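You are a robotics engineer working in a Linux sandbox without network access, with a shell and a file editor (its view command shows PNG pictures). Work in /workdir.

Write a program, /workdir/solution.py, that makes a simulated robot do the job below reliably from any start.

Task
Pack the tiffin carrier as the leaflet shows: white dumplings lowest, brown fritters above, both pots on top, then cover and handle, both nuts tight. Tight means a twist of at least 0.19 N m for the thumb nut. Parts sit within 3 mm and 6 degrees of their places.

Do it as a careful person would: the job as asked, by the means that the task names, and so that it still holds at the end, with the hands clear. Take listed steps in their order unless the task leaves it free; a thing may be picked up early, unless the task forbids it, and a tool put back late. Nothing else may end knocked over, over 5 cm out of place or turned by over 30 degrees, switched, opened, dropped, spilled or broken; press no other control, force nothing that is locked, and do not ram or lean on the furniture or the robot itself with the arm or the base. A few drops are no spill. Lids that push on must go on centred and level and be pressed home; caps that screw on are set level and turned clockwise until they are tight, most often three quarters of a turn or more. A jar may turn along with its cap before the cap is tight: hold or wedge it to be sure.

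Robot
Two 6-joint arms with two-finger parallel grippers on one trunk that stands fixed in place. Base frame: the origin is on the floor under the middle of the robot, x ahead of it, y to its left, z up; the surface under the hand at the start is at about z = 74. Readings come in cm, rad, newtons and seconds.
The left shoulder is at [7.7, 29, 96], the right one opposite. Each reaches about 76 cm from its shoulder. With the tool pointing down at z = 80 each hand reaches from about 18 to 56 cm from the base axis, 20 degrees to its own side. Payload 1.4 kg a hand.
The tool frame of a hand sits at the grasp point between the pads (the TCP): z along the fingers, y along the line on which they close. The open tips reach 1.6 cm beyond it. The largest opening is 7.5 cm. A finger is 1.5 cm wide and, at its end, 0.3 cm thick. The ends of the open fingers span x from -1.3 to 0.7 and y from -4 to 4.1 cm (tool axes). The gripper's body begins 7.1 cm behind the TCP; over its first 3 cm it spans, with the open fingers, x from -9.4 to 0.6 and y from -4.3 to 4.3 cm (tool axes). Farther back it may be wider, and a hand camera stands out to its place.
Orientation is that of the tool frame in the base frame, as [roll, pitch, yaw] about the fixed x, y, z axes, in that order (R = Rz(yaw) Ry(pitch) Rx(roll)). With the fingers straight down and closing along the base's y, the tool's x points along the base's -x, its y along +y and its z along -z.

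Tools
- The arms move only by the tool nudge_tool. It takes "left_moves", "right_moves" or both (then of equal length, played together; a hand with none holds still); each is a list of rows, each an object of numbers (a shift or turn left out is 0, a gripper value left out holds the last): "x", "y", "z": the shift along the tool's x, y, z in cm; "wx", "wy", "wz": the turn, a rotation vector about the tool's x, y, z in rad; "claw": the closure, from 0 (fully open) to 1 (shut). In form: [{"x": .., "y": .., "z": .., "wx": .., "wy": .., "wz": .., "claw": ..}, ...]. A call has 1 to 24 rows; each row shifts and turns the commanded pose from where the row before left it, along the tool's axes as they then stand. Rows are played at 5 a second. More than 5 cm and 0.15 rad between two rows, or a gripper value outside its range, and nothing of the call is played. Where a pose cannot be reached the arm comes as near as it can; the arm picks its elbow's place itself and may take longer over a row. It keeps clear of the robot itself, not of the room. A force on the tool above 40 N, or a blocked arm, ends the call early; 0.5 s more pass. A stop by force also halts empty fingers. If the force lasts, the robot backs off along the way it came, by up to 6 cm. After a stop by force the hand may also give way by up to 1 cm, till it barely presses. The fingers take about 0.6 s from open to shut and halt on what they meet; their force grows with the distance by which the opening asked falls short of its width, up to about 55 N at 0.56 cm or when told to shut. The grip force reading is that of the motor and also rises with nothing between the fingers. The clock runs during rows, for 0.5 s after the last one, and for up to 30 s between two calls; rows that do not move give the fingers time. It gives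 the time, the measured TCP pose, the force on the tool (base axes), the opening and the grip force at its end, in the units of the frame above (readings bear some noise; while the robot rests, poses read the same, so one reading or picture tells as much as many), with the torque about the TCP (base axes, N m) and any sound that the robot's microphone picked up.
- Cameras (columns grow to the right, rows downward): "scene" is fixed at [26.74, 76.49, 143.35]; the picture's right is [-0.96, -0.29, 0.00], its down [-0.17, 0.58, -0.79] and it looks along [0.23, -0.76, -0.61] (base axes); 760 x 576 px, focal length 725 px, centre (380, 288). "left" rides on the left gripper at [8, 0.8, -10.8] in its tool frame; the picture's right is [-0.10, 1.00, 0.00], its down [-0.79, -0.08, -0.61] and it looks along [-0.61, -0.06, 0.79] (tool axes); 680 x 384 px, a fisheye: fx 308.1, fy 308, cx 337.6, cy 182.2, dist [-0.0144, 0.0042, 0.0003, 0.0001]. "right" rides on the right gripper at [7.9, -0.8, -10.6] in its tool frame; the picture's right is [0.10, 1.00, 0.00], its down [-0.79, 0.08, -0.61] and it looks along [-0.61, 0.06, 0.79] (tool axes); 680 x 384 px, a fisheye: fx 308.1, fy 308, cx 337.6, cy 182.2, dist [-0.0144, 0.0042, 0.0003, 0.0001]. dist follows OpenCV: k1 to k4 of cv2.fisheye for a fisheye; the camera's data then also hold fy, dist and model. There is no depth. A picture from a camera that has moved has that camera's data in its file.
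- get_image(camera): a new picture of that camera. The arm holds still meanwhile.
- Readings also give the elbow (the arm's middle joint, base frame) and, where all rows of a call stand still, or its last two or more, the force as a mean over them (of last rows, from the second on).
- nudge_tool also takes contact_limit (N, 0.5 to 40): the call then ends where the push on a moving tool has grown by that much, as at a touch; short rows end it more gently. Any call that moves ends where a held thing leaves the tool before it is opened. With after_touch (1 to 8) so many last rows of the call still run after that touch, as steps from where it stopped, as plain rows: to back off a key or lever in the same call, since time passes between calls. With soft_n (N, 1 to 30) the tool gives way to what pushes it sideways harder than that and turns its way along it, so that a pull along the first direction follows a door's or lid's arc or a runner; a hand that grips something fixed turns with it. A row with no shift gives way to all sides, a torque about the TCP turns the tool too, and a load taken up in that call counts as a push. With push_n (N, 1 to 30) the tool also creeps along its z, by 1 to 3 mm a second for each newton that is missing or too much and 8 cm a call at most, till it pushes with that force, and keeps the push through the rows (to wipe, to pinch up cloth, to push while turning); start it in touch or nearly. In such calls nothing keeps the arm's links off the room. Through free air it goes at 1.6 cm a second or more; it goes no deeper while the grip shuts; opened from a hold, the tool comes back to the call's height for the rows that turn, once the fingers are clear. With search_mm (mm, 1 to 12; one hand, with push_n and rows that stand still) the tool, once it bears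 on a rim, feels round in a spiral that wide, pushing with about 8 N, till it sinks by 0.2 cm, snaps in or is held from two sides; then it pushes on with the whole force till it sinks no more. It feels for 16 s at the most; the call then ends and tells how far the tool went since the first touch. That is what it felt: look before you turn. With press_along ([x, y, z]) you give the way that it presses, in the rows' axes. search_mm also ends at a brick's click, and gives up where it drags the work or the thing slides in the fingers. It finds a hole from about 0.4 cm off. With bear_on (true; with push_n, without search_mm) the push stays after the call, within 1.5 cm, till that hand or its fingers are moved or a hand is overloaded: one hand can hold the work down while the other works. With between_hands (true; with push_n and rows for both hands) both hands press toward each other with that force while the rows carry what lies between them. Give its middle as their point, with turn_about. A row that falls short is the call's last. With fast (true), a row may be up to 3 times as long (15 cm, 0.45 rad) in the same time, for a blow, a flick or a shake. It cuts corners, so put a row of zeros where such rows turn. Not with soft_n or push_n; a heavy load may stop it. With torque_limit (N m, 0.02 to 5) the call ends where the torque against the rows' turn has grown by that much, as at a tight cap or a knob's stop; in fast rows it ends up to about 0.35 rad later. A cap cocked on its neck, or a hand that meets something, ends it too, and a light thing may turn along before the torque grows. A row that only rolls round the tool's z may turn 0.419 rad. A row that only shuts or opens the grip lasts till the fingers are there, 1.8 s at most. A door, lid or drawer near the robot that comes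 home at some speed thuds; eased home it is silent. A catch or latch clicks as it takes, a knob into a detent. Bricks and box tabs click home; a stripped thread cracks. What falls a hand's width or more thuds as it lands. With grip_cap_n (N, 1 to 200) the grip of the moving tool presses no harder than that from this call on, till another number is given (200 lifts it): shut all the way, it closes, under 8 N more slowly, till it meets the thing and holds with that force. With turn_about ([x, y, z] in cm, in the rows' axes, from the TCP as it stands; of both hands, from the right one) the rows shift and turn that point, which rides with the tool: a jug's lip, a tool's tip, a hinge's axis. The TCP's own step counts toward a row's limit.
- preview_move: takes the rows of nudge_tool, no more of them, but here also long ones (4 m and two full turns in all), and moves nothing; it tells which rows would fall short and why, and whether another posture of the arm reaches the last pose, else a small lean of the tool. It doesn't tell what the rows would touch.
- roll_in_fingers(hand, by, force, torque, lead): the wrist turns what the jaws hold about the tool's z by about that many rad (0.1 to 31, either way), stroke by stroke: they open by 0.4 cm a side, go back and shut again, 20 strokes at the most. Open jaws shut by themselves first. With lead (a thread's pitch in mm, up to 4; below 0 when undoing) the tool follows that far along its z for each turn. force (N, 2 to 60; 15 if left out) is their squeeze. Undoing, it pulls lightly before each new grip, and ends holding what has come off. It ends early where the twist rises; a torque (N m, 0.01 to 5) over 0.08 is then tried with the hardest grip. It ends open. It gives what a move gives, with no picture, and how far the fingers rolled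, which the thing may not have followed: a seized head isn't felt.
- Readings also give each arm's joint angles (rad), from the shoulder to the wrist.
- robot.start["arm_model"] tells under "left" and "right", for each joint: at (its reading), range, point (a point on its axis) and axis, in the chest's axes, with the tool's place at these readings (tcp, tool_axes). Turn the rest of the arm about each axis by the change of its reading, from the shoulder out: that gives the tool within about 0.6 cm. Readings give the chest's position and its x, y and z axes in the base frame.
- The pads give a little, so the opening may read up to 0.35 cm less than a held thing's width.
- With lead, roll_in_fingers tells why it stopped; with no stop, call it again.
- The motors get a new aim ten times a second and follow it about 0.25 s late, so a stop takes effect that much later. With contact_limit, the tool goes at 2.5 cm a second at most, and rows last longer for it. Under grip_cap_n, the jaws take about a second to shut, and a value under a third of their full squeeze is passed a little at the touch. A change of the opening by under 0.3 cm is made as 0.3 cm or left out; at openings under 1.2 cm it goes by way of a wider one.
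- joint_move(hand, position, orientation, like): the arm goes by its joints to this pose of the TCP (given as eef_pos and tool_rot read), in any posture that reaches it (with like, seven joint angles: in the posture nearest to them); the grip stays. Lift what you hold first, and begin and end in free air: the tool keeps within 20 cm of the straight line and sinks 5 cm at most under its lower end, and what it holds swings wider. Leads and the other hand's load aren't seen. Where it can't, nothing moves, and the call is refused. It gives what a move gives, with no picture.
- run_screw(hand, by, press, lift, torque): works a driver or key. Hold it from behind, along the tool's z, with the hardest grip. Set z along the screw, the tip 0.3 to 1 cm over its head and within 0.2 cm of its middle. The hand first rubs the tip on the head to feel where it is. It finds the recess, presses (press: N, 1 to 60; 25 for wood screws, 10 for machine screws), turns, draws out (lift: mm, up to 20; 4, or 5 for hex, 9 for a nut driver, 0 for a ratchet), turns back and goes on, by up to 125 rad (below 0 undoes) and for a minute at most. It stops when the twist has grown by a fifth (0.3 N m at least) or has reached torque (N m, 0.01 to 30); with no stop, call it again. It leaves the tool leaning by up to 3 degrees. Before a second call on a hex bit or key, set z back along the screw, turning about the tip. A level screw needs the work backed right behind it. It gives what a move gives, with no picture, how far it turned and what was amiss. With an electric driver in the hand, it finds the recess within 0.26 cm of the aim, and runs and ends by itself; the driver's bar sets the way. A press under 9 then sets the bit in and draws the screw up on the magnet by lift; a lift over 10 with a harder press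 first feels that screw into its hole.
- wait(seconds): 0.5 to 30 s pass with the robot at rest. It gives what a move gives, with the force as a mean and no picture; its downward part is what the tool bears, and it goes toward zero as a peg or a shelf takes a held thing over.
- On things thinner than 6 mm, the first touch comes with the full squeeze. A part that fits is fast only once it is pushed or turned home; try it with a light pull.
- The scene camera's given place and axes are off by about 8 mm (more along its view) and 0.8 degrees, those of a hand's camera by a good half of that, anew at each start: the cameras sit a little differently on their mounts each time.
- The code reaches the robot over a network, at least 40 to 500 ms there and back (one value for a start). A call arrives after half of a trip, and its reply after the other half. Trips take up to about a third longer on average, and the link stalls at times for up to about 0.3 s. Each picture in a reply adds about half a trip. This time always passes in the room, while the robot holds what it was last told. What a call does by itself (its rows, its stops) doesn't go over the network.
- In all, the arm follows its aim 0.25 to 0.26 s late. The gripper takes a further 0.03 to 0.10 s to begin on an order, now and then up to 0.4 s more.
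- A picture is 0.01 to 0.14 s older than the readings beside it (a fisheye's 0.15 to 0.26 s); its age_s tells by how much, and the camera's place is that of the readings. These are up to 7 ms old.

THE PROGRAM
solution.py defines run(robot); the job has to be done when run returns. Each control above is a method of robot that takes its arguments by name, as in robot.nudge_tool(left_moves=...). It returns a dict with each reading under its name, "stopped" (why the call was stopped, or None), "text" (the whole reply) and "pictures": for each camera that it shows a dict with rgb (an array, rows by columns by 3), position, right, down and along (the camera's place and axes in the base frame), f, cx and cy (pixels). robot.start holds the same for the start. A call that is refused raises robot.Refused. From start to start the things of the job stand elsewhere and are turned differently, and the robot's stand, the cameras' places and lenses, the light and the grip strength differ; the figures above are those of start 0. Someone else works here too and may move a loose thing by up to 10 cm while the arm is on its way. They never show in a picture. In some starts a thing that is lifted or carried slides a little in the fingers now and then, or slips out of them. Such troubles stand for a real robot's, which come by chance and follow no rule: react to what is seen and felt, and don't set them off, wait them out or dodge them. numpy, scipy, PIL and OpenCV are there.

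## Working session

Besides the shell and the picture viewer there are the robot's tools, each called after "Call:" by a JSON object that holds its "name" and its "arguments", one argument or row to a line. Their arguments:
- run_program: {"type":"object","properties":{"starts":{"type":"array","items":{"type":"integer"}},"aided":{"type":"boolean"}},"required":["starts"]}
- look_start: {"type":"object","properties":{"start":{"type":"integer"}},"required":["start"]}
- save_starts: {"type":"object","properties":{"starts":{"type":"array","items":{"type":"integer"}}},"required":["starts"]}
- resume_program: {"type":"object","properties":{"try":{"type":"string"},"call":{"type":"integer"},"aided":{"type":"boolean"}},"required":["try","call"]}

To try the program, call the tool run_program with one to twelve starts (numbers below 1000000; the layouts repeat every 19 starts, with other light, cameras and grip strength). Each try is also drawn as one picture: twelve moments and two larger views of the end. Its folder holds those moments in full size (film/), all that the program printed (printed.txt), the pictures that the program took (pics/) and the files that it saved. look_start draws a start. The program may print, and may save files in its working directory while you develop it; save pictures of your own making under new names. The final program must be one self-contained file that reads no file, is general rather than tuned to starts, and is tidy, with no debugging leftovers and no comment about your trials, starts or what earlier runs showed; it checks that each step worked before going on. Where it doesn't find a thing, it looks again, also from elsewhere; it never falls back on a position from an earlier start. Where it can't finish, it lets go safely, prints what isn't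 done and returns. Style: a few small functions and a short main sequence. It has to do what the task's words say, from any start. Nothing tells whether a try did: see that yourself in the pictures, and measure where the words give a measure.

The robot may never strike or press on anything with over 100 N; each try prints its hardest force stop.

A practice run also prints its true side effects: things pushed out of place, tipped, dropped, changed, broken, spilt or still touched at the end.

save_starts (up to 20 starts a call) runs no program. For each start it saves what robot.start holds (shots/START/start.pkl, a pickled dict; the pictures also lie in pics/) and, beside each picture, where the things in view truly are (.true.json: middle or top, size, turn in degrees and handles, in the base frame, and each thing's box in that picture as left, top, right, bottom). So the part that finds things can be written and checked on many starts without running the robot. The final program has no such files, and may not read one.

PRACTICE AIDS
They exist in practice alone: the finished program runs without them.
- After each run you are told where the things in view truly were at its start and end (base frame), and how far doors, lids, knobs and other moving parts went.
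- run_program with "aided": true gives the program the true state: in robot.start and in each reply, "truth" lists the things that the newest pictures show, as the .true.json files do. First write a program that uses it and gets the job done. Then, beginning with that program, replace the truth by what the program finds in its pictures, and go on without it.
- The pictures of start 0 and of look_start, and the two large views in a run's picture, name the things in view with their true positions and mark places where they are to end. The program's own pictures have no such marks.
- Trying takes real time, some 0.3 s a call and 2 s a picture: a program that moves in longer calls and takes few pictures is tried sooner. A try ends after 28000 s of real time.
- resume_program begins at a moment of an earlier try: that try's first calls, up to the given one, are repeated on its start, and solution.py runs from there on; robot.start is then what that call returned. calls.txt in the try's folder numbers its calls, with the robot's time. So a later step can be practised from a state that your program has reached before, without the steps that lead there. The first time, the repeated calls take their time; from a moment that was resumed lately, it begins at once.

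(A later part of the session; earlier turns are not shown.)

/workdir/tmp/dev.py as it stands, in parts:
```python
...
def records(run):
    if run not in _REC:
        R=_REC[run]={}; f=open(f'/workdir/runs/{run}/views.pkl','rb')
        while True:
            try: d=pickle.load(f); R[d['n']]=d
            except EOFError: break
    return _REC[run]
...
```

Call:
{"name": "resume_program", "arguments": {
  "try": "045_start7",
  "call": 1059,
  "aided": true
}}

```text
start 7: the program ran to its end; ended at 3370 s after 932 calls; force stops 0; side effects: none; picture: runs/046_start7/film.png
truly, at the start (base frame, cm): tiffin carrier middle [52.0, -12.8, 82.5], turned -92.0 degrees; four-well tier middle [55.5, 33.7, 77.5], turned -76.0 degrees; rice dumpling middle [38.0, 0.5, 76.4], turned -122.0 degrees; rice dumpling middle [38.6, -4.9, 76.4], turned -90.0 degrees; rice dumpling middle [38.6, -11.3, 76.4], turned -90.0 degrees; rice dumpling middle [38.6, -17.7, 76.4], turned -90.0 degrees; four-well tier middle [36.9, 25.2, 77.5], turned -89.0 degrees; unniyappam fritter middle [32.3, 1.5, 76.4], turned -90.0 degrees; unniyappam fritter middle [32.2, -4.9, 76.4], turned -90.0 degrees; unniyappam fritter middle [32.2, -11.3, 76.4], turned -90.0 degrees; unniyappam fritter middle [29.5, -17.9, 76.4], turned -127.0 degrees; two-well tier middle [59.2, -49.2, 77.5], turned 14.0 degrees; chutney pot middle [58.7, 15.3, 77.0], turned 141.0 degrees; chutney pot middle [50.9, 17.6, 77.0], turned -174.0 degrees; carrier cover middle [34.4, -43.5, 76.4], turned 2.0 degrees; carrying handle middle [49.3, -31.6, 78.0], turned 2.0 degrees
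truly, at the end (base frame, cm): tiffin carrier middle [51.8, -13.1, 82.5], turned -93.0 degrees; four-well tier middle [51.9, -13.0, 81.7], turned -93.0 degrees; four-well tier middle [51.8, -13.1, 77.1], turned -93.0 degrees; two-well tier middle [51.7, -13.1, 86.3], turned 87.0 degrees; chutney pot middle [51.8, -9.7, 86.2], turned -162.0 degrees; carrier cover middle [51.7, -13.1, 90.1], turned 87.0 degrees; carrying handle middle [51.7, -13.4, 92.7], turned 88.0 degrees; thumb nut middle [34.7, -15.0, 75.6], turned 46.0 degrees; thumb nut middle [51.4, -21.5, 90.4], turned -100.0 degrees; handle board middle [44.7, -42.9, 74.6], turned -88.0 degrees; tier board middle [45.1, 21.3, 74.6], turned -89.0 degrees
8 troubles; Not done: the nuts, probe.
```

```bash
cd /workdir; grep -v "^snap" runs/046_start7/out.txt | cut -c1-200 | head -230
```

```text
   stack by [ 0.09 -0.   -0.03 -0.    0.02  1.32] 0.75 -91.5
   examine nut [32.45  9.97 75.1 ] 1 -16 0.87
  bring nut [32.45  9.97 75.1 ] right 1.3 [12 52] [0.1 inf] [0.3 0.9] meet inf
   refit nut [32.64  9.96 75.14] by [ 0.19 -0.01  0.05 -0.34 -0.22  0.  ] 0.98
   hold nut 2.58 [32.43  9.62 78.61] 1.4 by [ 0.    0.01  0.04 -0.11 -0.29 -0.  ] 0.84
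   hold nut 2.58 [ 50.67 -21.05  92.34] 2.6 by [-0.09 -0.21  0.07 -2.06  1.2   0.01] 0.73
   stack by [-0.12  0.1  -0.09 -0.    0.01 -0.12] 0.74 -91.6
   rods by [-0.02 -0.03 -0.    0.   -0.01  0.01] 0.87 30 -91.6
   hold nut 2.58 [ 51.01 -20.98  92.08] 1.1 by [ 0.02  0.04 -0.01  1.03 -0.72 -0.01] 0.86
   stack by [ 0.17  0.02 -0.02  0.    0.   -0.13] 0.64 -91.7
   rods by [-0.01 -0.    0.    0.   -0.   -0.  ] 0.73 22 -91.7
   crossing -20.79312427637139 75.20687572362861 [0.16 0.  ]
   nut at [ 0.03 -0.01  0.35] lag [ 0.3  0.2 -0.4  0.   0.4  0.3]
   nut at [-0.02  0.09  0.23] lag [ 0.3  0.9  0.9 -0.6  0.6  0.2]
   nut at [-0.03  0.09  0.22] lag [ 0.2  1.4  0.3  0.3  0.5 -0.6]
   nut at [-0.05  0.12  0.2 ] lag [ 0.2  1.1  0.9 -0.2  0.5 -0.2]
   nut at [-0.11  0.16  0.2 ] lag [ 0.1  1.1  0.8  0.1  0.5 -0.4]
   hold nut 2.58 [ 50.99 -21.19  92.04] 1.0 by [-0.03 -0.05  0.02 -0.81  0.55  0.01] 0.77
   stack by [-0.06 -0.02  0.03 -0.    0.02  0.14] 0.74 -91.6
   rods by [-0.02 -0.03 -0.    0.   -0.    0.01] 0.83 30 -91.6
   hold nut 2.58 [ 51.   -20.83  92.06] 0.5 by [ 0.    0.01 -0.01  0.63 -0.35 -0.  ] 0.86
   stack by [ 0.2   0.04 -0.01  0.    0.01 -0.17] 0.69 -91.8
   rods by [-0.    0.01  0.    0.   -0.    0.  ] 0.55 22 -91.8
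   crossing -20.79312427637139 75.20687572362861 [0.19 0.  ]
   nut at [0.03 0.05 0.29] lag [ 0.1  0.   0.5 -0.7 -0.2  0.1]
   nut at [-0.01  0.05  0.19] lag [ 0.2  1.3  0.7 -0.4  0.   0.1]
   nut at [-0.13  0.03  0.18] lag [ 0.2  1.6  0.3  0.4  0.5 -0.6]
   nut at [-0.02  0.08  0.16] lag [ 0.3  1.4  0.7  0.1  0.7 -0.6]
   nut at [-0.05  0.11  0.16] lag [ 0.1  1.3  0.8 -0.   0.7 -0.4]
   hold nut 2.58 [ 50.86 -20.93  92.14] 1.1 by [-0.06 -0.11  0.04 -0.62  0.49  0.  ] 0.79
   stack by [-0.01 -0.07  0.01 -0.    0.02  0.23] 0.71 -91.5
   rods by [-0.03 -0.03 -0.    0.   -0.01  0.01] 0.8 30 -91.5
   hold nut 2.58 [ 50.96 -20.9   92.06] 0.0 by [-0.07 -0.07  0.04  0.23 -0.   -0.  ] 0.86
   stack by [ 0.21  0.07 -0.02  0.    0.01 -0.21] 0.68 -91.7
   rods by [-0.    0.01  0.   -0.   -0.    0.  ] 0.68 22 -91.7
   crossing -20.79312427637139 75.20687572362861 [ 0.19 -0.  ]
   nut at [ 0.04 -0.    0.38] lag [-0.   0.2  0.2 -0.4 -0.2 -0.5]
   nut at [-0.06 -0.04  0.31] lag [-0.1  1.6  0.5 -0.3  0.4 -0.6]
   nut at [-0.13 -0.05  0.27] lag [ 0.1  1.7  0.6 -0.1  0.7 -0.7]
   nut at [-0.2  -0.03  0.27] lag [ 0.1  2.  -0.1  0.6  1.  -0.5]
   nut at [-0.17  0.02  0.29] lag [ 0.   1.6  0.7 -0.   0.9 -0.7]
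   from fasten/place_nut/start_nut call 1144
Trouble with the nuts: the nut does not go onto its rod.
   hold nut 2.58 [ 43.93 -47.74  78.33] 0.4 by [ 0.06  0.11 -0.04  0.65 -0.29 -0.  ] 0.84
   seen handle [ 51.25 -12.5 ] 0.27 [ 51.21 -12.7   89.42] 0 0.74
   seen handle [ 23.25 -28.  ] 0.23 [ 22.38 -28.34  89.37] 3 0.18
   seen handle [23.25 22.25] 0.22 [23.06 22.64 89.89] 3 0.2
   seen handle [ 26.75 -17.  ] 0.22 [ 26.41 -17.11  89.54] 7 0.22
   seen nut [ 44.5 -48.5] 0.94 [ 44.35 -48.35  74.68] 3 0.85
   seen nut [37.5  8. ] 0.83 [37.31  8.18 75.08] 1 0.87
   stack by [ 0.07  0.07 -0.04 -0.    0.04  0.29] 0.77 -91.4
   examine nut [ 44.35 -48.19  74.86] 1 -122 0.91
  bring nut [ 44.35 -48.19  74.86] right 1.7 [ 1 52] [inf inf] [0.5 0.9] meet inf
   refit nut [ 44.27 -48.21  74.9 ] by [-0.07 -0.02  0.04 -0.21 -0.01  0.  ] 0.98
   hold nut 2.58 [ 44.08 -47.98  78.51] 1.1 by [ 0.02  0.01  0.02 -0.53  0.7  -0.  ] 0.77
   hold nut 2.56 [ 50.86 -21.19  91.87] 1.9 by [-0.02 -0.02 -0.01 -0.23  1.24  0.01] 0.76
   stack by [-0.13  0.06 -0.04 -0.    0.01 -0.18] 0.74 -91.6
   rods by [-0.02 -0.02 -0.    0.   -0.01  0.  ] 0.8 30 -91.6
   hold nut 2.56 [ 51.   -20.92  92.12] 0.3 by [-0.02  0.01  0.01 -0.02  0.    0.  ] 0.84
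   stack by [ 0.21 -0.   -0.03 -0.    0.    0.12] 0.66 -91.5
   rods by [-0.01 -0.    0.    0.   -0.   -0.  ] 0.59 22 -91.5
   crossing -24.83303271478323 75.16696728521677 [0.19 0.  ]
   nut at [0.09 0.01 0.16] lag [ 0.1 -0.3  0.1 -0.1 -0.2  0.1]
   nut at [ 0.09 -0.14 -0.48] lag [ 0.   0.2  0.2 -0.2  0.   0.4]
   nut at [ 0.09 -0.14 -0.48] lag [ 0.   0.2  0.2 -0.2  0.   0.4]
   nut at [ 0.09 -0.14 -0.48] lag [ 0.   0.2  0.2 -0.2  0.   0.4]
   nut at [ 0.09 -0.14 -0.48] lag [ 0.   0.2  0.2 -0.2  0.   0.4]
   hold nut 2.56 [ 50.95 -21.15  90.38] 1.0 by [-0.02  0.01 -0.    0.28  0.75  0.01] 0.83
   nut at [ 0.11 -0.17 -0.45] lag [ 0.   0.2  0.3 -0.2  0.   0.4]
   stroke 1270 [ 50.98 -21.16  90.38] 99.8 False F [-2.1, -1.8, 1.0] M [-0.04, -0.02, 0.13] g 58.2 2.56 [-0.1  0.8  0.   0.9  0.5  0.5]
   strokes right 40 -20.723687353132753 75.27631264686724
   nut seen [-0.16  0.04  0.6 ] 0.7 0.89
   stroke 1289 [ 51.   -21.02  89.68] 95.2 False F [-6.8, -3.4, -2.0] M [-0.02, 0.05, -0.02] g 38.7 2.53 [ 0.2  0.5 -0.6  1.1  0.8  0.7]
   stroke 1293 [ 50.98 -21.14  89.68] 95.4 False F [-8.9, -2.9, -1.9] M [-0.08, -0.18, 0.12] g 37.6 2.55 [ 0.2  0.3 -0.1  0.4  0.8  0.5]
   stroke 1297 [ 50.93 -21.2   89.68] 95.2 False F [-2.7, -1.3, -1.2] M [-0.09, -0.16, 0.08] g 37.7 2.56 [-0.   0.4 -0.2  0.3  0.9  0.4]
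   stroke 1302 [ 50.96 -21.22  89.68] 95.1 False F [-9.2, -4.8, -1.7] M [0.12, -0.21, 0.15] g 38.8 2.58 [-0.3  0.2 -0.3  0.5  0.7  0.5]
   stroke 1306 [ 50.97 -21.12  89.68] 95.7 False F [-4.6, -1.9, -1.9] M [0.0, -0.23, 0.1] g 38.8 2.58 [-0.   0.1  0.   0.2  0.5  0.1]
   stroke 1310 [ 50.96 -21.09  89.68] 95.6 False F [-6.8, -2.4, -3.3] M [-0.02, -0.21, 0.12] g 38.1 2.56 [0.  0.1 0.  0.3 0.5 0. ]
   stroke 1314 [ 50.95 -21.08  89.68] 95.3 False F [-4.8, -1.2, -1.7] M [0.08, -0.07, 0.13] g 36.7 2.55 [-0.   0.4 -0.2  0.5  0.7  0.3]
   stroke 1318 [ 50.93 -21.08  89.68] 95.0 False F [-7.1, -3.2, -1.5] M [0.0, 0.0, 0.15] g 36.8 2.55 [-0.   0.5 -0.6  1.   0.8  0.5]
   stroke 1322 [ 50.91 -21.08  89.68] 95.7 False F [-6.4, -3.6, -2.7] M [0.07, -0.12, 0.07] g 38.7 2.56 [0.  0.2 0.  0.4 0.5 0.2]
   stroke 1326 [ 50.82 -21.1   89.68] 95.0 False F [-2.8, -1.5, -0.8] M [-0.12, -0.05, 0.08] g 39.0 2.58 [ 0.1  0.4 -0.5  0.9  0.8  0.6]
   stroke 1331 [ 50.91 -21.16  89.68] 95.3 False F [-2.0, -1.6, -3.0] M [0.0, 0.05, 0.03] g 38.6 2.58 [ 0.   0.4 -0.4  0.5  0.8  0.2]
   stroke 1335 [ 50.85 -21.19  89.68] 95.3 False F [0.9, 1.1, -0.2] M [0.01, -0.06, -0.02] g 38.0 2.55 [-0.2  0.4 -0.3  0.5  0.6  0.2]
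   stroke 1339 [ 50.85 -21.15  89.68] 95.6 False F [0.7, -0.1, -1.3] M [-0.06, -0.15, 0.06] g 37.7 2.53 [0.1 0.2 0.  0.2 0.7 0.2]
   stroke 1344 [ 50.85 -21.21  89.68] 95.3 False F [4.5, 2.5, 0.0] M [-0.16, 0.11, 0.0] g 37.8 2.56 [ 0.1  0.4 -0.2  0.4  0.8  0.7]
   stroke 1349 [ 50.83 -21.26  89.68] 95.2 False F [-4.4, -1.4, -2.2] M [-0.14, -0.04, 0.07] g 38.4 2.58 [-0.   0.4 -0.3  0.5  0.8  0.5]
   stroke 1353 [ 50.82 -21.27  89.68] 95.1 False F [-6.1, -3.2, -0.9] M [0.02, -0.04, 0.05] g 36.7 2.58 [ 0.1  0.4 -0.4  0.7  0.9  0.3]
   stroke 1357 [ 50.78 -21.31  89.68] 95.3 False F [2.0, -0.4, -1.0] M [0.11, -0.07, 0.15] g 36.3 2.58 [-0.3  0.3 -0.1  0.1  0.7 -0.3]
   stroke 1361 [ 50.84 -21.21  89.68] 95.4 False F [-8.4, -4.1, -2.2] M [0.11, -0.29, 0.12] g 37.7 2.53 [ 0.   0.2 -0.1  0.4  0.8 -0.1]
   stroke 1366 [ 50.85 -21.21  89.68] 95.3 False F [-5.9, -2.6, -1.2] M [-0.22, -0.17, 0.08] g 38.2 2.53 [ 0.   0.3 -0.3  0.6  0.7  0.4]
   stroke 1370 [ 50.85 -21.25  89.68] 95.0 False F [-2.1, -2.2, -0.2] M [-0.13, -0.05, 0.07] g 34.4 2.55 [ 0.   0.6 -0.7  1.1  0.8  0.7]
   stroke 1375 [ 50.83 -21.27  89.68] 95.7 False F [-7.8, -4.0, -1.8] M [-0.1, -0.14, 0.19] g 35.9 2.58 [-0.2  0.   0.2  0.1  0.4  0.2]
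   stroke 1379 [ 50.78 -21.21  89.68] 95.3 False F [-4.2, -1.8, -0.3] M [-0.09, 0.0, 0.11] g 38.7 2.58 [ 0.1  0.4 -0.4  0.7  0.7  0.5]
   stroke 1383 [ 50.78 -21.24  89.68] 95.1 False F [-8.3, -2.5, -1.1] M [-0.01, 0.14, 0.17] g 38.2 2.58 [-0.   0.2 -0.1  0.4  0.9  0.4]
   stroke 1388 [ 50.85 -21.22  89.68] 95.4 False F [-5.1, -3.0, -1.7] M [0.14, -0.17, 0.1] g 38.2 2.55 [ 0.   0.1  0.1  0.1  0.8 -0.1]
   stroke 1392 [ 50.86 -21.2   89.68] 95.4 False F [5.6, 1.3, 1.8] M [0.1, 0.22, 0.13] g 38.5 2.51 [-0.   0.3 -0.1  0.4  0.6  0.1]
   stroke 1396 [ 50.87 -21.2   89.68] 95.5 False F [-1.1, -2.1, -4.9] M [0.02, 0.0, 0.15] g 37.1 2.53 [ 0.   0.4 -0.3  0.7  0.5  0.1]
   stroke 1400 [ 50.84 -21.21  89.68] 95.5 False F [-3.4, -1.9, 2.5] M [0.15, 0.01, 0.15] g 38.1 2.56 [-0.1  0.2 -0.2  0.5  0.6  0.2]
   stroke 1404 [ 50.79 -21.18  89.68] 95.8 False F [-3.4, -1.3, -1.5] M [0.03, -0.11, 0.09] g 38.1 2.56 [ 0.   0.2 -0.1  0.5  0.3  0. ]
   stroke 1408 [ 50.75 -21.2   89.68] 95.7 False F [-7.5, -3.7, -2.2] M [0.09, -0.06, 0.16] g 38.3 2.53 [-0.1  0.1  0.   0.2  0.5 -0.2]
   stroke 1412 [ 50.8  -21.2   89.68] 95.4 False F [-2.9, -2.2, -2.2] M [-0.1, -0.12, 0.07] g 34.9 2.51 [0.2 0.2 0.  0.5 0.7 0.2]
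   stroke 1416 [ 50.78 -21.23  89.68] 95.8 False F [-3.7, -2.3, -1.8] M [-0.09, -0.08, 0.05] g 37.5 2.51 [-0.   0.3 -0.3  0.7  0.3  0.2]
  visit 8.4 2957 False 0
   stack by [ 0.15 -0.05  0.19 -0.    0.01 -0.53] 0.47 -92.0
   nut on 8.4 [ 0.   -0.03 -0.27 -0.05 -0.51  0.  ] 0.85
   examine nut [37.28  8.11 75.1 ] 1 32 0.96
  bring nut [37.28  8.11 75.1 ] left 1.5 [ 0 56] [0.1 1.1] [0.1 1.6] meet inf
   refit nut [37.31  8.17 75.09] by [ 0.03  0.06 -0.   -0.   -0.84 -0.  ] 0.84
   hold nut 2.55 [37.06  8.31 78.69] 1.3 by [-0.01 -0.05  0.05  0.22  0.56 -0.  ] 0.79
   hold nut 2.53 [51.41 -4.39 91.47] 6.2 by [-0.12 -0.01 -0.12  0.77  6.1  -0.02] 0.84
   stack by [-0.48  0.04 -0.01 -0.   -0.01 -0.02] 0.37 -92.0
   from fasten/place_nut/start_nut/sight_line call 1460
Trouble with the nuts: the carrier is not where it was expected.
   hold nut 2.53 [34.72 -9.83 78.12] 1.7 by [-0.02  0.02 -0.05  0.12  1.3  -0.02] 0.72
   seen handle [23.25 22.75] 0.22 [23.26 23.27 88.96] 3 0.21
   seen handle [ 23.  -27.5] 0.21 [ 23.47 -28.66  88.06] 1 0.21
   seen handle [23. 35.] 0.2 [23.25 35.31 89.08] 2 0.18
   seen nut [ 35.25 -10.25] 0.76 [ 35.16 -10.11  74.79] 2 0.85
   seen nut [ 57.25 -12.5 ] 0.23 [ 56.53 -12.79  76.93] 45 0.27
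   seen nut [ 57.   -14.75] 0.21 [ 56.76 -15.69  76.66] 90 0.25
   stack by [ 0.12  0.04 -0.02 -0.    0.05  0.34] 0.46 -91.7
   nut on 8.400000000000002 [-0.02 -0.03 -0.28  0.47 -0.79  0.  ] 0.85
   strokes right 48 -21.119831525395337 74.88016847460466
   nut seen [-0.19  0.1  -0.33] 0.9 0.89
   stroke 1547 [ 50.75 -21.35  89.84] 95.5 False F [-4.0, -2.8, 0.0] M [0.05, 0.07, 0.22] g 38.6 2.56 [-0.3  0.3 -0.3  0.4  0.5  0.3]
   TEXT 1551 stopped in row 2 (right hand): the held thing left the tool; the commanded pose is now the measured one
   from fasten/turn_nut/twist_once/line/play/send call 1551
Trouble with the nuts: stopped in row 2 (right hand): the held thing left the tool; the commanded pose is now the measured one.
   seen handle [26.5   4.75] 0.22 [26.59  4.58 89.05] 1 0.19
   seen handle [23.75 -7.25] 0.21 [23.91 -6.74 88.44] 5 0.24
   seen handle [23.75 15.5 ] 0.21 [23.94 15.83 90.13] 2 0.19
   seen handle [23.5  -2.25] 0.21 [24.12 -2.92 87.94] 4 0.18
   seen nut [ 35.25 -10.  ] 0.5 [ 35.11 -10.06  74.77] 2 0.84
   seen nut [59.75 -8.75] 0.28 [59.67 -9.39 75.53] 46 0.36
   seen nut [ 60.25 -11.5 ] 0.23 [ 60.18 -11.27  75.35] 39 0.29
   stack by [-0.12 -0.07  0.17 -0.    0.03 -1.17] 0.45 -92.8
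   stack by [-0.04 -0.09 -0.05  0.    0.01  0.5 ] 0.44 -91.1
   from fasten/check_nuts call 1609
Trouble with the nuts: the carrier is not where it was expected.
   seen handle [23.25 22.25] 0.22 [23.03 22.4  89.8 ] 3 0.2
   seen handle [ 25.25 -17.  ] 0.22 [ 25.14 -17.07  89.3 ] 7 0.17
   seen handle [ 23.25 -28.25] 0.21 [ 22.18 -28.56  90.07] 2 0.19
   seen handle [ 20. -24.] 0.2 [ 19.85 -23.99  89.44] 1 0.3
   seen nut [ 35.25 -10.25] 0.86 [ 35.2  -10.11  74.75] 1 0.77
   seen nut [ 58. -14.] 0.2 [ 57.44 -14.26  76.58] 93 0.31
   seen nut [ 58.  -10.5] 0.2 [ 58.21 -11.06  76.64] 45 0.36
   stack by [-0.09 -0.04  0.1  -0.    0.02 -1.48] 0.45 -93.1
   stack by [ 0.03  0.57 -0.15  0.    0.01 -3.73] 0.45 -95.4
   from fasten/check_nuts call 1674
Trouble with the nuts: the carrier is not where it was expected.
   seen handle [23.25 22.25] 0.22 [23.08 22.23 89.75] 3 0.2
   seen handle [ 25.25 -17.  ] 0.22 [ 25.09 -17.19  89.13] 1 0.15
   seen handle [ 23.25 -28.  ] 0.21 [ 23.03 -28.42  89.03] 2 0.16
   seen handle [ 19.75 -23.75] 0.21 [ 19.54 -24.56  89.03] 1 0.37
   seen nut [ 35.25 -10.25] 0.83 [ 35.15 -10.13  74.73] 1 0.77
   seen nut [ 57.75 -14.  ] 0.21 [ 57.04 -15.    76.65] 44 0.31
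   stack by [ 0.12 -0.06 -0.36  0.01 -0.01  3.17] 0.44 -88.5
   stack by [ 0.1  -0.06 -0.39  0.01 -0.01  3.  ] 0.47 -88.6
   nut on 8.400000000000002 [-0.02 -0.05 -0.24  1.09 -1.53 -0.  ] 0.86
   strokes right 40 -17.368950018755086 74.63104998124491
   nut seen [-0.56  0.22  0.02] 0.8 0.94
   TEXT 1749 stopped in row 12 (right hand): the torque grew by the amount asked; the commanded pose is now the measured one
   stroke 1749 [ 50.71 -21.32  89.5 ] 57.8 True F [0.4, 1.2, 0.0] M [0.08, -0.06, -0.16] g 37.7 2.53 [0. 0. 0. 0. 0. 0.]
   TEXT 1754 stopped in row 3 (right hand): the torque grew by the amount asked; the commanded pose is now the measured one
   stroke 1754 [ 50.74 -21.33  89.5 ] 5.0 True F [-2.8, 1.4, -1.0] M [0.11, -0.04, -0.11] g 38.3 2.51 [0. 0. 0. 0. 0. 0.]
  visit 8.4 63 True 1
   stack by [ 0.11  0.35 -0.03  0.    0.01 -0.27] 0.47 -88.9
   nut on 8.4 [-0.02 -0.05 -0.28  1.92 -0.66  0.  ] 0.88
   examine nut [ 35.13 -10.11  74.69] 3 -106 0.0
   from fasten/place_nut/bring/examine call 1775
Trouble with the nuts: the nut is not where it was.
   seen handle [23.25 22.75] 0.23 [23.35 23.35 88.73] 3 0.22
   seen handle [ 23.25 -27.5 ] 0.21 [ 23.47 -27.52  88.26] 2 0.19
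   seen handle [23.25 35.25] 0.21 [23.47 35.18 89.45] 4 0.18
   seen handle [ 19.25 -20.25] 0.2 [ 19.23 -20.99  90.06] 5 0.18
   seen nut [34.25 -3.  ] 0.85 [34.24 -2.96 74.75] 1 0.8
   seen nut [ 57.25 -15.  ] 0.22 [ 57.57 -14.72  75.41] 93 0.26
   stack by [ 0.01 -0.01 -0.05  0.01  0.01 -0.21] 0.45 -89.1
   nut on 8.399999999999999 [-0.02 -0.06 -0.28  1.77 -0.59  0.  ] 0.9
   strokes right 56 -21.308184193590847 74.69181580640915
   nut seen [-0.58  0.19 -0.04] 0.3 0.8
   TEXT 1851 stopped in row 3 (right hand): the torque grew by the amount asked; the commanded pose is now the measured one
   stroke 1851 [ 50.69 -21.35  89.5 ] 13.0 True F [-2.7, 0.7, -1.0] M [0.03, -0.11, -0.12] g 36.6 2.53 [0. 0. 0. 0. 0. 0.]
   TEXT 1856 stopped in row 7 (right hand): the torque grew by the amount asked; the commanded pose is now the measured one
   stroke 1856 [ 50.68 -21.34  89.5 ] 37.2 True F [-3.1, 1.2, -0.3] M [0.1, -0.1, -0.03] g 34.4 2.51 [0. 0. 0. 0. 0. 0.]
   TEXT 1861 stopped in row 3 (right hand): the torque grew by the amount asked; the commanded pose is now the measured one
   stroke 1861 [ 50.74 -21.38  89.5 ] 10.7 True F [-3.6, 1.1, -1.9] M [0.08, -0.02, -0.15] g 36.9 2.53 [0. 0. 0. 0. 0. 0.]
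  visit 8.4 61 True 1
   stack by [ 0.14  0.25  0.03  0.   -0.   -0.89] 0.5 -90.0
   nut on 8.4 [-0.01 -0.04 -0.25  0.72 -0.43  0.  ] 0.85
   examine nut [34.44 -2.99 74.74] 1 15 0.94
  bring nut [34.44 -2.99 74.74] left 1.5 [65 56] [0.1 1.1] [0.1 1.6] meet inf
   refit nut [34.32 -3.06 74.69] by [-0.12 -0.08 -0.05  0.79 -0.13  0.  ] 0.88
   hold nut 2.56 [34.08 -2.81 78.18] 8.3 by [-0.05  0.08 -0.09  4.02  5.64  0.04] 0.82
   hold nut 2.56 [51.11 -4.56 91.84] 0.5 by [-0.05  0.05 -0.    0.41  0.15  0.  ] 0.8
   stack by [-0.11 -0.06 -0.09 -0.   -0.01 -1.43] 0.44 -91.5
   from fasten/place_nut/start_nut/sight_line call 1909
Trouble with the nuts: the carrier is not where it was expected.
   hold nut 2.56 [ 33.69 -14.79  78.13] 1.3 by [ 0.02  0.   -0.03  0.43  0.61 -0.  ] 0.76
   seen handle [23.5   1.25] 0.21 [23.82  1.21 88.31] 5 0.22
   seen handle [23.75 -7.75] 0.21 [23.86 -7.47 88.18] 3 0.23
   seen handle [23.75 18.25] 0.21 [24.12 18.48 87.81] 2 0.22
   seen handle [23.75 11.75] 0.2 [23.8  11.83 89.05] 4 0.21
   seen nut [ 34.   -14.75] 0.47 [ 33.98 -14.79  74.73] 1 0.82
   seen nut [59.75 -9.  ] 0.31 [ 58.44 -10.47  76.94] 40 0.38
   seen nut [ 60.25 -11.25] 0.22 [ 59.37 -11.59  76.15] 49 0.3
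   stack by [-0.08 -0.    0.04  0.    0.   -0.13] 0.45 -90.2
   stack by [-0.08  0.    0.04  0.    0.   -0.11] 0.44 -90.1
   from fasten/check_nuts call 1980
Trouble with the nuts: the carrier is not where it was expected.
Not done: the nuts, probe.
```

View /workdir/runs/046_start7/film.png

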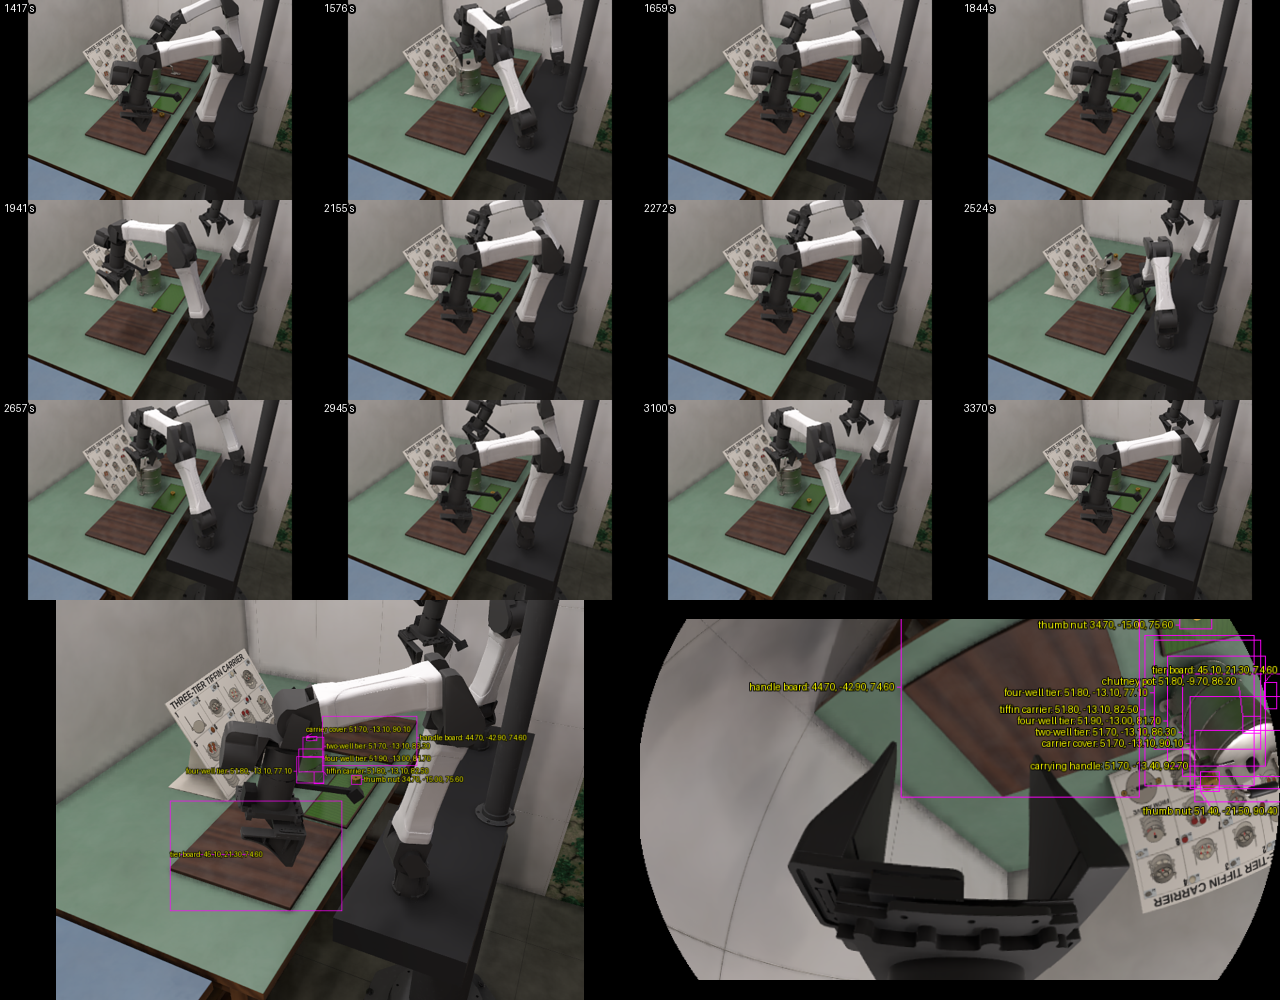

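```bash
cd /workdir; grep "^snap" runs/046_start7/out.txt | sed -E 's/ (four|two-|chut|rice|unni)[^ ]*//g' | cut -c1-250 | head -60; sed -n 1,3p runs/046_start7/trace.txt | cut -c1-250; python3 - <<'E'
import sys; sys.path.insert(0,'tmp')
from dev import *
R=records('046_start7') if 1 else 0
for r in (R.values() if isinstance(R,dict) else R):
    if r['n']>1420:
        print([t for t in r['truth'] if 'nut' in t['name']]); break
E
```

```text
snap 1064 1690.7 face_carrier r [ 45.7 -12.3  97.4] 2.3 carrer[51.8,-12.8,89.8]y88t0 carrle[52.0,-12.8,92.2]y88t0
snap 1069 1699.5 gaze l [31.1 10.9 83.8] 7.47 thumut[38.1,8.1,76.0]y100t0 thumut[33.3,9.9,76.0]y-89t0
snap 1074 1707.6 gaze l [31.5  8.8 83.8] 7.47 thumut[38.1,8.1,76.0]y100t0 thumut[33.3,9.9,76.0]y-89t0
snap 1083 1724.0 pick r [32.   8.7 83.1] 4.39 thumut[38.1,8.1,76.0]y100t0 thumut[33.3,9.9,76.0]y-89t0
snap 1093 1735.7 check_hold r [32.2  9.2 80.4] 2.58 thumut[38.1,8.1,76.0]y100t0 thumut[33.1,9.6,79.4]y-89t1
snap 1100 1750.4 check_hold r [ 50.4 -20.9  94.1] 2.58 carrer[51.8,-12.8,89.8]y88t0 carrle[52.0,-12.8,92.2]y88t0 thumut[51.6,-21.3,93.2]y-171t0
snap 1103 1756.6 check_hold r [ 50.9 -21.3  93.8] 2.58 carrer[51.8,-12.8,89.8]y88t0 carrle[52.0,-12.8,92.2]y88t0 thumut[51.7,-20.8,93.0]y-75t3
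snap 1115 1786.5 check_hold r [ 50.7 -21.1  93.8] 2.58 carrer[51.8,-12.8,89.8]y88t0 carrle[52.0,-12.8,92.2]y88t0 thumut[51.9,-21.5,92.9]y-171t1
snap 1118 1792.7 check_hold r [ 50.9 -21.1  93.8] 2.58 carrer[51.8,-12.8,89.8]y88t0 carrle[52.0,-12.8,92.2]y88t0 thumut[51.7,-20.7,92.9]y-75t2
snap 1133 1825.5 check_hold r [ 50.7 -20.9  93.8] 2.58 carrer[51.8,-12.8,89.8]y88t0 carrle[52.0,-12.8,92.2]y88t0 thumut[51.9,-21.2,93.0]y-170t1
snap 1137 1833.2 check_hold r [ 50.9 -21.   93.7] 2.58 carrer[51.8,-12.8,89.8]y88t0 carrle[52.0,-12.8,92.2]y88t0 thumut[51.8,-20.5,92.8]y-74t2
snap 1155 1871.9 check_hold r [ 43.8 -47.6  80. ] 2.58 thumut[44.7,-48.2,79.3]y-178t1 handrd[44.7,-42.9,74.6]y-88t0
snap 1220 1974.0 face_carrier r [ 45.6 -12.6  97.4] 7.47 carrer[51.8,-12.8,89.8]y88t0 carrle[52.0,-12.8,92.2]y88t0
snap 1228 1986.4 gaze r [ 43.2 -46.9  83.6] 7.47 thumut[44.8,-48.5,76.0]y-179t0 handrd[44.7,-42.9,74.6]y-88t0
snap 1233 1993.8 gaze r [ 42.8 -48.5  83.5] 7.47 thumut[44.8,-48.5,76.0]y-179t0 handrd[44.7,-42.9,74.6]y-88t0
snap 1238 2000.8 pick r [ 42.9 -48.3  82.3] 4.35 thumut[44.8,-48.5,76.0]y-179t0 handrd[44.7,-42.9,74.6]y-88t0
snap 1246 2009.9 check_hold r [ 43.7 -48.1  80.7] 2.58 thumut[44.6,-48.3,79.6]y-179t1 handrd[44.7,-42.9,74.6]y-88t0
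snap 1255 2026.0 check_hold r [ 50.5 -21.   94.1] 2.56 carrer[51.8,-12.8,89.8]y88t0 carrle[52.0,-12.8,92.2]y88t0 thumut[51.6,-21.4,92.8]y150t1
snap 1259 2033.6 check_hold r [ 50.9 -21.3  94.3] 2.56 carrer[51.8,-12.8,89.8]y88t0 carrle[52.0,-12.8,92.2]y88t0 thumut[51.7,-20.9,93.1]y-110t1
snap 1269 2045.1 check_hold r [ 50.9 -21.6  92.5] 2.56 carrer[51.8,-12.8,89.8]y88t0 carrle[52.0,-12.9,92.2]y88t0 thumut[51.7,-21.2,91.3]y-110t0
snap 1279 2066.2 turn_nut r [ 50.9 -21.5  95.1] 3.67 carrer[51.8,-12.8,89.8]y88t0 carrle[52.0,-12.9,92.2]y88t0 thumut[51.7,-21.2,91.3]y150t0
snap 1424 2440.5 face_carrier r [ 45.8 -12.8  97.3] 3.7 carrer[51.7,-13.0,89.8]y87t0 carrle[51.7,-13.3,92.4]y88t4
snap 1429 2449.7 gaze l [35.9  9.  83.8] 7.47 thumut[38.1,8.1,76.0]y100t0
snap 1434 2457.1 gaze l [36.2  7.3 83.8] 7.47 thumut[38.1,8.1,76.0]y100t0
snap 1440 2467.6 pick l [35.2  8.1 82.4] 4.26 thumut[38.1,8.1,76.0]y100t0
snap 1448 2476.7 check_hold l [36.5  8.4 80.5] 2.55 thumut[37.9,8.3,79.6]y101t1
snap 1460 2499.5 check_hold l [51.4 -3.9 93.4] 2.53 carrer[51.7,-13.0,89.8]y87t0 carrle[51.7,-13.3,92.4]y88t4 thumut[52.3,-4.4,92.5]y15t1
snap 1473 2519.6 check_hold l [34.2 -9.4 80. ] 2.53 thumut[35.5,-9.9,79.2]y66t6 snacrd[35.4,-8.0,74.4]y-90t0
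snap 1535 2621.1 face_carrier r [ 45.7 -12.8  97.5] 7.5 carrer[51.7,-13.0,89.8]y87t0 carrle[51.7,-13.3,92.4]y88t4
snap 1542 2634.5 turn_nut r [ 50.8 -21.7  95. ] 3.7 carrer[51.7,-13.0,89.8]y87t0 carrle[51.7,-13.3,92.4]y88t4 thumut[51.4,-21.4,90.5]y80t0
snap 1609 2745.8 face_carrier r [ 45.7 -13.   97.5] 7.49 carrer[51.7,-13.0,89.9]y87t1 carrle[51.8,-13.3,92.5]y88t5
snap 1674 2852.4 face_carrier r [ 45.6 -13.   97.4] 7.49 carrer[51.7,-13.0,89.9]y87t1 carrle[51.8,-13.3,92.5]y88t5
snap 1734 2948.9 face_carrier r [ 45.7 -13.   97.4] 7.49 carrer[51.7,-13.0,89.9]y87t1 carrle[51.8,-13.3,92.5]y88t5
snap 1742 2964.2 turn_nut r [ 51.2 -21.8  94.6] 3.69 carrer[51.7,-13.0,89.9]y87t1 carrle[51.8,-13.3,92.5]y88t5 thumut[51.4,-21.4,90.5]y-4t0
snap 1762 2996.5 face_carrier r [ 45.3 -13.2  97.1] 3.7 carrer[51.7,-13.0,90.0]y87t1 carrle[51.8,-13.4,92.6]y88t6
snap 1769 3007.9 gaze r [ 33.6 -10.9  83.5] 7.5 snacrd[35.4,-8.0,74.4]y-90t0
snap 1775 3017.0 gaze r [33.8 -9.2 83.7] 7.5 thumut[35.0,-3.1,75.6]y52t0 snacrd[35.4,-8.0,74.4]y-90t0
snap 1837 3113.5 face_carrier r [ 45.6 -13.3  97.3] 7.5 carrer[51.7,-13.0,90.0]y87t1 carrle[51.8,-13.4,92.6]y88t6
snap 1844 3126.8 turn_nut r [ 51.1 -21.9  94.6] 3.7 carrer[51.7,-13.0,90.0]y87t1 carrle[51.8,-13.4,92.6]y88t6 thumut[51.4,-21.4,90.4]y-65t0
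snap 1869 3165.8 face_carrier r [ 45.1 -13.1  97.5] 3.72 carrer[51.7,-13.1,90.1]y87t2 carrle[51.7,-13.4,92.7]y88t6
snap 1878 3182.7 gaze r [32.8 -3.9 83.6] 7.5 thumut[35.0,-3.1,75.6]y52t0 snacrd[35.4,-8.0,74.4]y-90t0
snap 1883 3190.1 gaze r [32.9 -2.2 83.6] 7.5 thumut[35.0,-3.1,75.6]y52t0
snap 1892 3208.5 pick l [32.9 -1.8 82.2] 4.37 thumut[35.0,-3.1,75.6]y52t0 snacrd[35.4,-8.0,74.4]y-90t0
snap 1902 3220.4 check_hold l [33.6 -2.5 80.1] 2.56 thumut[34.9,-2.9,79.2]y51t1 snacrd[35.4,-8.0,74.4]y-90t0
snap 1909 3233.0 check_hold l [51.1 -3.8 93.6] 2.56 carrer[51.7,-13.1,90.1]y87t2 carrle[51.7,-13.4,92.7]y88t6 thumut[51.9,-4.5,92.9]y-4t7
snap 1922 3254.9 check_hold l [ 33.  -14.3  80. ] 2.56 thumut[34.4,-14.9,79.2]y47t7 snacrd[35.4,-8.0,74.4]y-90t0
snap 1980 3349.3 face_carrier r [ 45.6 -13.3  97.1] 7.5 carrer[51.7,-13.1,90.1]y87t2 carrle[51.7,-13.4,92.7]y88t6
1060 1686.2 send/play/go r 4 [45.88 -9.74 98.31] lag [ 0.03 -0.01 -0.55] [-0.2  0.3  0.1] F [2.2, 1.3, -0.5] M [0.03, -0.07, 0.02] w 2.3 0.1
1061 1688.3 send/play/go r 6 [ 46.54 -11.96  98.37] lag [-0.05  0.02 -0.27] [-0.5  0.2 -0.3] F [2.6, 1.7, -0.2] M [-0.01, 0.06, -0.06] w 2.3 0.1
1062 1689.4 anchor r [ 46.54 -11.96  98.36] lag [-0.04  0.02 -0.27] [-0.5  0.2 -0.4]
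[{'name': 'thumb nut', 'centre': [38.1, 8.1, 76.0], 'size': [2.7, 2.7, 1.7], 'yaw': 100.0, 'tilt': 0, 'foot_top_z': [75.2, 76.9]}, {'name': 'thumb nut', 'centre': [51.4, -21.4, 90.5], 'size': [2.7, 2.7, 1.7], 'yaw': 80.0, 'tilt': 0, 'foot_top_z': [89.6, 91.3]}]
```

```bash
cd /workdir; cat tmp/dev.py | head -70; cat tmp/vs.py; grep -n "NUT\b" src/a_geometry.py src/e_plan.py | head -20; grep -n -A14 "^def nut_outline" src/*.py
```

```text
import sys,pickle,json,glob,os,time
for _f in sorted(glob.glob('/workdir/src/[a-y]_*.py')): exec(compile(open(_f).read(),_f,'exec'))
from scipy.optimize import least_squares
np.set_printoptions(precision=2,suppress=True,linewidth=160)
def truth(s):
    T={}
    for c in ['scene','left','right']:
        for t in json.load(open(f'/workdir/shots/{s%19}/pics/000_{c}.true.json'))['things']:
            T[(t['name'],tuple(t['centre']))]=t
    return list(T.values())
def start(s): return pickle.load(open(f'/workdir/shots/{s}/start.pkl','rb'))
def circ(r,n=48,z=0):
    a=np.linspace(0,2*np.pi,n,endpoint=False); return np.c_[r*np.cos(a),r*np.sin(a),np.full(n,z)]
def dots(m,uv,col=(0,255,255),s=1,o=(0,0),r=0):
    for u in np.atleast_2d(uv):
        if np.isfinite(u).all() and abs(u).max()<5000: cv2.circle(m,(int(round((u[0]-o[0]+.5)*s-.5)),int(round((u[1]-o[1]+.5)*s-.5))),r,col,-1)
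def sheet(t,cols,name='tmp/sheet.png'):
    h=max(a.shape[0] for a in t); w=max(a.shape[1] for a in t)
    t=[cv2.copyMakeBorder(a if a.ndim==3 else cv2.cvtColor(a,cv2.COLOR_GRAY2BGR),0,h-a.shape[0],0,w-a.shape[1],0) for a in t]
    while len(t)%cols: t.append(t[0]*0)
    cv2.imwrite('/workdir/'+name,np.vstack([np.hstack(t[i:i+cols]) for i in range(0,len(t),cols)]))
def label(m,s): cv2.putText(m,str(s),(4,16),0,.55,(0,255,255),1); return m
def oldviews(run,s,chains=None):
    log=pickle.load(open(run+'/log.pkl','rb')); st=start(s)
    chains=chains or {k:Chain(st,k) for k in('left','right')}; V=[]; last={}
    for l in log:
        if l['cam']=='scene': continue
        c=chains[l['side']]; q=c.ik(l['T'],l['q']); q=l['q'] if q is None else q
        b=q+c.sag(q); b[0]-=np.clip(q[0]-last.get(l['side'],c.at[0]),-c.PLAY,c.PLAY); last[l['side']]=q[0]
        v=View(l['pic'],c,b,l['width']); v.log=l; V.append(v)
    return chains,V
def retone(v):
    lab = cv2.cvtColor(cv2.GaussianBlur(v.rgb.astype(np.float32) / 255, (0, 0), 0.6), cv2.COLOR_RGB2Lab)
    v.tones = np.dstack([lab[..., 0], 1.5 * cv2.GaussianBlur(lab[..., 1:], (0, 0), 0.6)])
    if not hasattr(v.chain,'level'): v.chain.level=np.eye(4)
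    v.chain.mass,v.chain.centre=0,np.zeros(3)
    v.mask=v.clear(); return v
def ortho(v,T,w,h,res,grid=1.0,g=0.8):
    a,b=np.meshgrid(np.arange(-w/2,w/2,res),np.arange(h/2,-h/2,-res))
    px=v.pixel(apply(T,np.stack([a,b,0*a],-1))).astype(np.float32)
    m=cv2.remap((255*(v.rgb[...,::-1]/255.)**g).astype(np.uint8),px,None,cv2.INTER_CUBIC)
    if grid:
      for x in np.arange(-int(w/2),w/2,grid):
        for y in np.arange(-int(h/2),h/2,grid): cv2.circle(m,(int(round((x+w/2)/res)),int(round((h/2-y)/res))),1 if (x%5 or y%5) else 2,(0,0,255),-1)
    return m
def views(run):
    out=[]; chains={}
    for d in pickle.load(open(run+'/views.pkl','rb')):
        v=View.__new__(View); v.__dict__.update(d)
        if v.side not in chains: c=chains[v.side]=Chain.__new__(Chain); c.__dict__.update(d['chain'])
        v.chain=chains[v.side]; out.append(retone(v))
    return out
def bgr(v,g=0.8): return np.ascontiguousarray((255*(v.rgb[...,::-1]/255.)**g).astype(np.uint8))
SURV=[0,2,3,5,6,8,11,12,13,14,16,18]
def survey_views(s,run='042'):
    st,raw=pickle.load(open(f'/workdir/runs/{run}_start{s}/survey.pkl','rb'))
    ch={k:Chain(st,k) for k in('left','right')}; V=[]
    for r in raw: v=View(r['pic'],ch[r['side']],r['bent'],r['opening']); v.side=r['side']; v.truth=r['truth']; V.append(v)
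    return ch,V
def calibrated(s):
    ch,V=survey_views(s); E,S,P=pickle.load(open(f'/workdir/tmp/cal/{s}.pkl','rb'))
    for k in ch: ch[k].errors=E[k]; ch[k].level=E.get('level',np.eye(4))
    for v,x in zip(V,S): v.slack=x; v.update()
    return ch,V,P
def all_truth(s,V):
    T={(t['name'],tuple(t['centre'])):t for t in truth(s)}
    for v in V:
        for t in v.truth:
            if not any(k[0]==t['name'] and norm(np.array(k[1])-t['centre'])<.5 for k in T): T[(t['name'],tuple(t['centre']))]=t
    return list(T.values())
exec(open('/workdir/tmp/dev.py').read())
t=[]
for a in sys.argv[1:]:
    if ':' in a:
        run,ns=a.split(':'); run=run.replace('_','_start')
        t+=[overlay(view(run,int(n.rstrip('p'))),[] if n.endswith('p') else None) for n in ns.split(',')]
sheet(t,2)
src/e_plan.py:69:NUT = Kind("nut", 2, nut_outline, (1.3, 1.6), (45, 90, 180), 0.02, nut_grips(), 2.55,
src/b_edges.py:114:def nut_outline(eye):
src/b_edges.py-115-    hole = ring(0.27, 1.61 if eye[2] > 0 else 0, n=8)
src/b_edges.py-116-    return np.r_[drum(1.29, 0.46, 1.6, eye), past(np.r_[drum(0.72, 0, 0.44, eye, 16), hole], eye, 1.29, 0.46, 1.6)]
src/b_edges.py-117-
src/b_edges.py-118-
src/b_edges.py-119-def ball_outline(eye):
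src/b_edges.py-120-    sight = eye - [0, 0, 1.65]
src/b_edges.py-121-    slant = 1.77 / norm(sight)
src/b_edges.py-122-    R = Rotation.align_vectors([sight], [UP])[0].as_matrix()
src/b_edges.py-123-    o = ring(1.77 * np.sqrt(1 - slant ** 2), 1.77 * slant, n=40)
src/b_edges.py-124-    return np.c_[o[:, :3] @ R.T + [0, 0, 1.65], o[:, 3:6] @ R.T, o[:, 6]]
src/b_edges.py-125-
src/b_edges.py-126-
src/b_edges.py-127-# ---------------------------------------------------------------- fitting outlines to edges
src/b_edges.py-128-
```

```bash
cd /workdir; ls -d runs/04[01]*; for d in runs/041_* runs/044_* runs/045_*; do echo $d; grep -h "^snap.*turn_nut\|^snap.*study_rods" $d/out.txt | grep -o "snap [0-9]*\|thumut[^ ]*\|carrle[^ ]*\|carrer[^ ]*" | tr '\n' ' ' | sed 's/snap/\nsnap/g' | grep thum | head -8 | cut -c1-200; done; sed -n 1,110p src/e_plan.py
```

```text
runs/040_start0
runs/041_start0
runs/041_start0
runs/044_start0
runs/044_start1
runs/044_start10
runs/044_start11
runs/044_start13
runs/044_start15
runs/044_start17
runs/044_start4
runs/044_start5
runs/044_start6
runs/044_start7
runs/044_start9
runs/045_start7


# ---------------------------------------------------------------- the things and how to hold them

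TABLE, TRAY, BOARD = 74.0, 74.8, 75.2   # heights of their tops
CELL = 0.25
GRID = np.float32(np.dstack(np.meshgrid(np.arange(16, 86, CELL), np.arange(-72, 52, CELL), indexing="ij")))
TIPS, LUG = 16.95, 15.7                 # heights over the carrier's foot: the rods' tips, the handle's lugs
TURNS = np.array([pose(R=yawed(a)) for a in range(0, 360, 5)])
LEANS = range(12, 53, 4)
CORNER = np.array([0.6, 0, 1.6])        # the lowest corner of a leaning finger, in the tool frame


def round_grip(low, lean):
    """A grip across an upright cylinder, with the fingers down to a height."""
    return pose([max(lean - 30, 0) / 100, 0, low], aim(0, lean)) @ pose(-CORNER)


def round_grips(low, leans=LEANS):
    return TURNS[:, None] @ np.array([round_grip(low, lean) for lean in leans])


def nut_grips():
    """Grips across the nut's disc, from all round it."""
    return TURNS[:, None] @ np.array([pose(1.03 * UP, aim(0, lean)) @ pose([-0.2, 0, -1]) for lean in range(-176, 181, 4)])


def wall_grips():
    return TURNS[:, None] @ np.array([pose([6.88, 0, 2.5 + max(lean - 44, 0) / 22], aim(side, lean)) @ pose(-CORNER)
                                      for side in (-90, 90) for lean in range(24, 69, 4)])


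def bar_grips():
    """Grips across the handle's bar, near that end of it which the camera is over."""
    def grip(heading, lean, side):
        z = aim(heading, lean)[:, 2]
        y = side * unit(np.cross(z, [1, 0, 0]))
        return pose(BAR + [1.5 * side, 0, 0], np.c_[np.cross(y, z), y, z]) @ pose([0.6, 0, -0.3])
    return np.array([[grip(a, lean, side) for side in (-1, 1) for lean in LEANS] for a in range(0, 360, 5)])


class Kind:
    """What all things of one sort have in common."""

    def __init__(self, name, count, outline, size, leans=(), mass=0, grips=None, width=0, force=200, under=None, spot=None):
        self.name, self.count, self.outline = name, count, outline
        self.radius, self.height = size
        self.leans = leans          # how far it may be found tilted
        self.mass, self.grips, self.width, self.force = mass, grips, width, force
        self.under, self.lugged = under, under is not None      # the height of its lugs' underside
        self.soft = outline is ball_outline
        self.spot = spot            # seen from above: height, and bounds of log(red/green) and log(green/blue)
        eyes = [[0, 1, 99.0]] + [60 * toward(a) + [0, 0, 5] for a in (0, 90, 180, 270)]
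        cloud = np.concatenate([outline(np.array(eye))[:, :3] for eye in eyes])
        self.cloud = cloud[np.unique((cloud / 0.35).round(), axis=0, return_index=True)[1]]


CARRIER = Kind("carrier", 1, carrier_outline, (7, 0.6), under=0)
FOUR = Kind("four-well tier", 2, tier_outline, (7, 4.55), (10,), 0.2, wall_grips(), 0.2, under=3.33)
TWO = Kind("two-well tier", 1, tier_outline, (7, 4.55), (10,), 0.2, wall_grips(), 0.2, under=3.33)
COVER = Kind("cover", 1, cover_outline, (7, 0.6), (10,), 0.1, round_grips(1.35, range(12, 65, 4)), 2.1, under=0)
HANDLE = Kind("handle", 1, handle_outline, (3, 5.5), (), 0.08, bar_grips(), 1.45, under=0)
DUMPLING = Kind("dumpling", 4, ball_outline, (1.75, 3.3), (), 0.02, round_grips(0.85), 3.2, 3,
                spot=(1.3, (-0.02, 0.03), (0.08, 0.14)))
FRITTER = Kind("fritter", 4, ball_outline, (1.75, 3.3), (), 0.02, round_grips(0.85), 3.2, 3,
               spot=(1.3, (0.36, 0.38), (0.6, 0.75)))
POT = Kind("pot", 2, pot_outline, (2.4, 3.6), (28, 90), 0.05, round_grips(2.4, range(0, 85, 4)), 4.85, 30,
           spot=(3.2, (0.5, -0.15), (1.5, 0.2)))
NUT = Kind("nut", 2, nut_outline, (1.3, 1.6), (45, 90, 180), 0.02, nut_grips(), 2.55,
           spot=(0.7, (0.04, 0.42), (0.36, 1.8)))


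WELLS = {FOUR: np.array([(x, y, 0.35) for x in (-2.47, 2.47) for y in (-2.47, 2.47)]),
         TWO: np.array([(-3.35, 0, 0.35), (3.35, 0, 0.35)])}
RINGS = {FOUR: 2.15, TWO: 2.75}     # the radius of their wells


class Thing:
    """A thing of the job. It lies loose, or it rides on a holder: an arm, the carrier or a tier."""

    def __init__(self, kind, T):
        self.kind = kind
        self.put(T)

    def put(self, T, holder=None):
        self.holder, self.local = holder, inv(holder.T) @ T if holder else T

    @property
    def T(self):
        return self.holder.T @ self.local if self.holder else self.local

    @property
    def middle(self):
        return apply(self.T, self.kind.height / 2 * UP)

    @property
    def cloud(self):
        return apply(self.T, self.kind.cloud)


class Scene:
    """The two arms and the things of the job."""

    def __init__(self, robot):
        self.arms = self.left, self.right = Arm(robot, "left"), Arm(robot, "right")
        self.things, self.carrier, self.leaflet = [], None, np.zeros((0, 3))
        self.floor = np.full(GRID.shape[:2], BOARD)
        self.aside = 0      # how far aside of their usual places the hands look about
        self.troubles = Trouble, robot.Refused
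```

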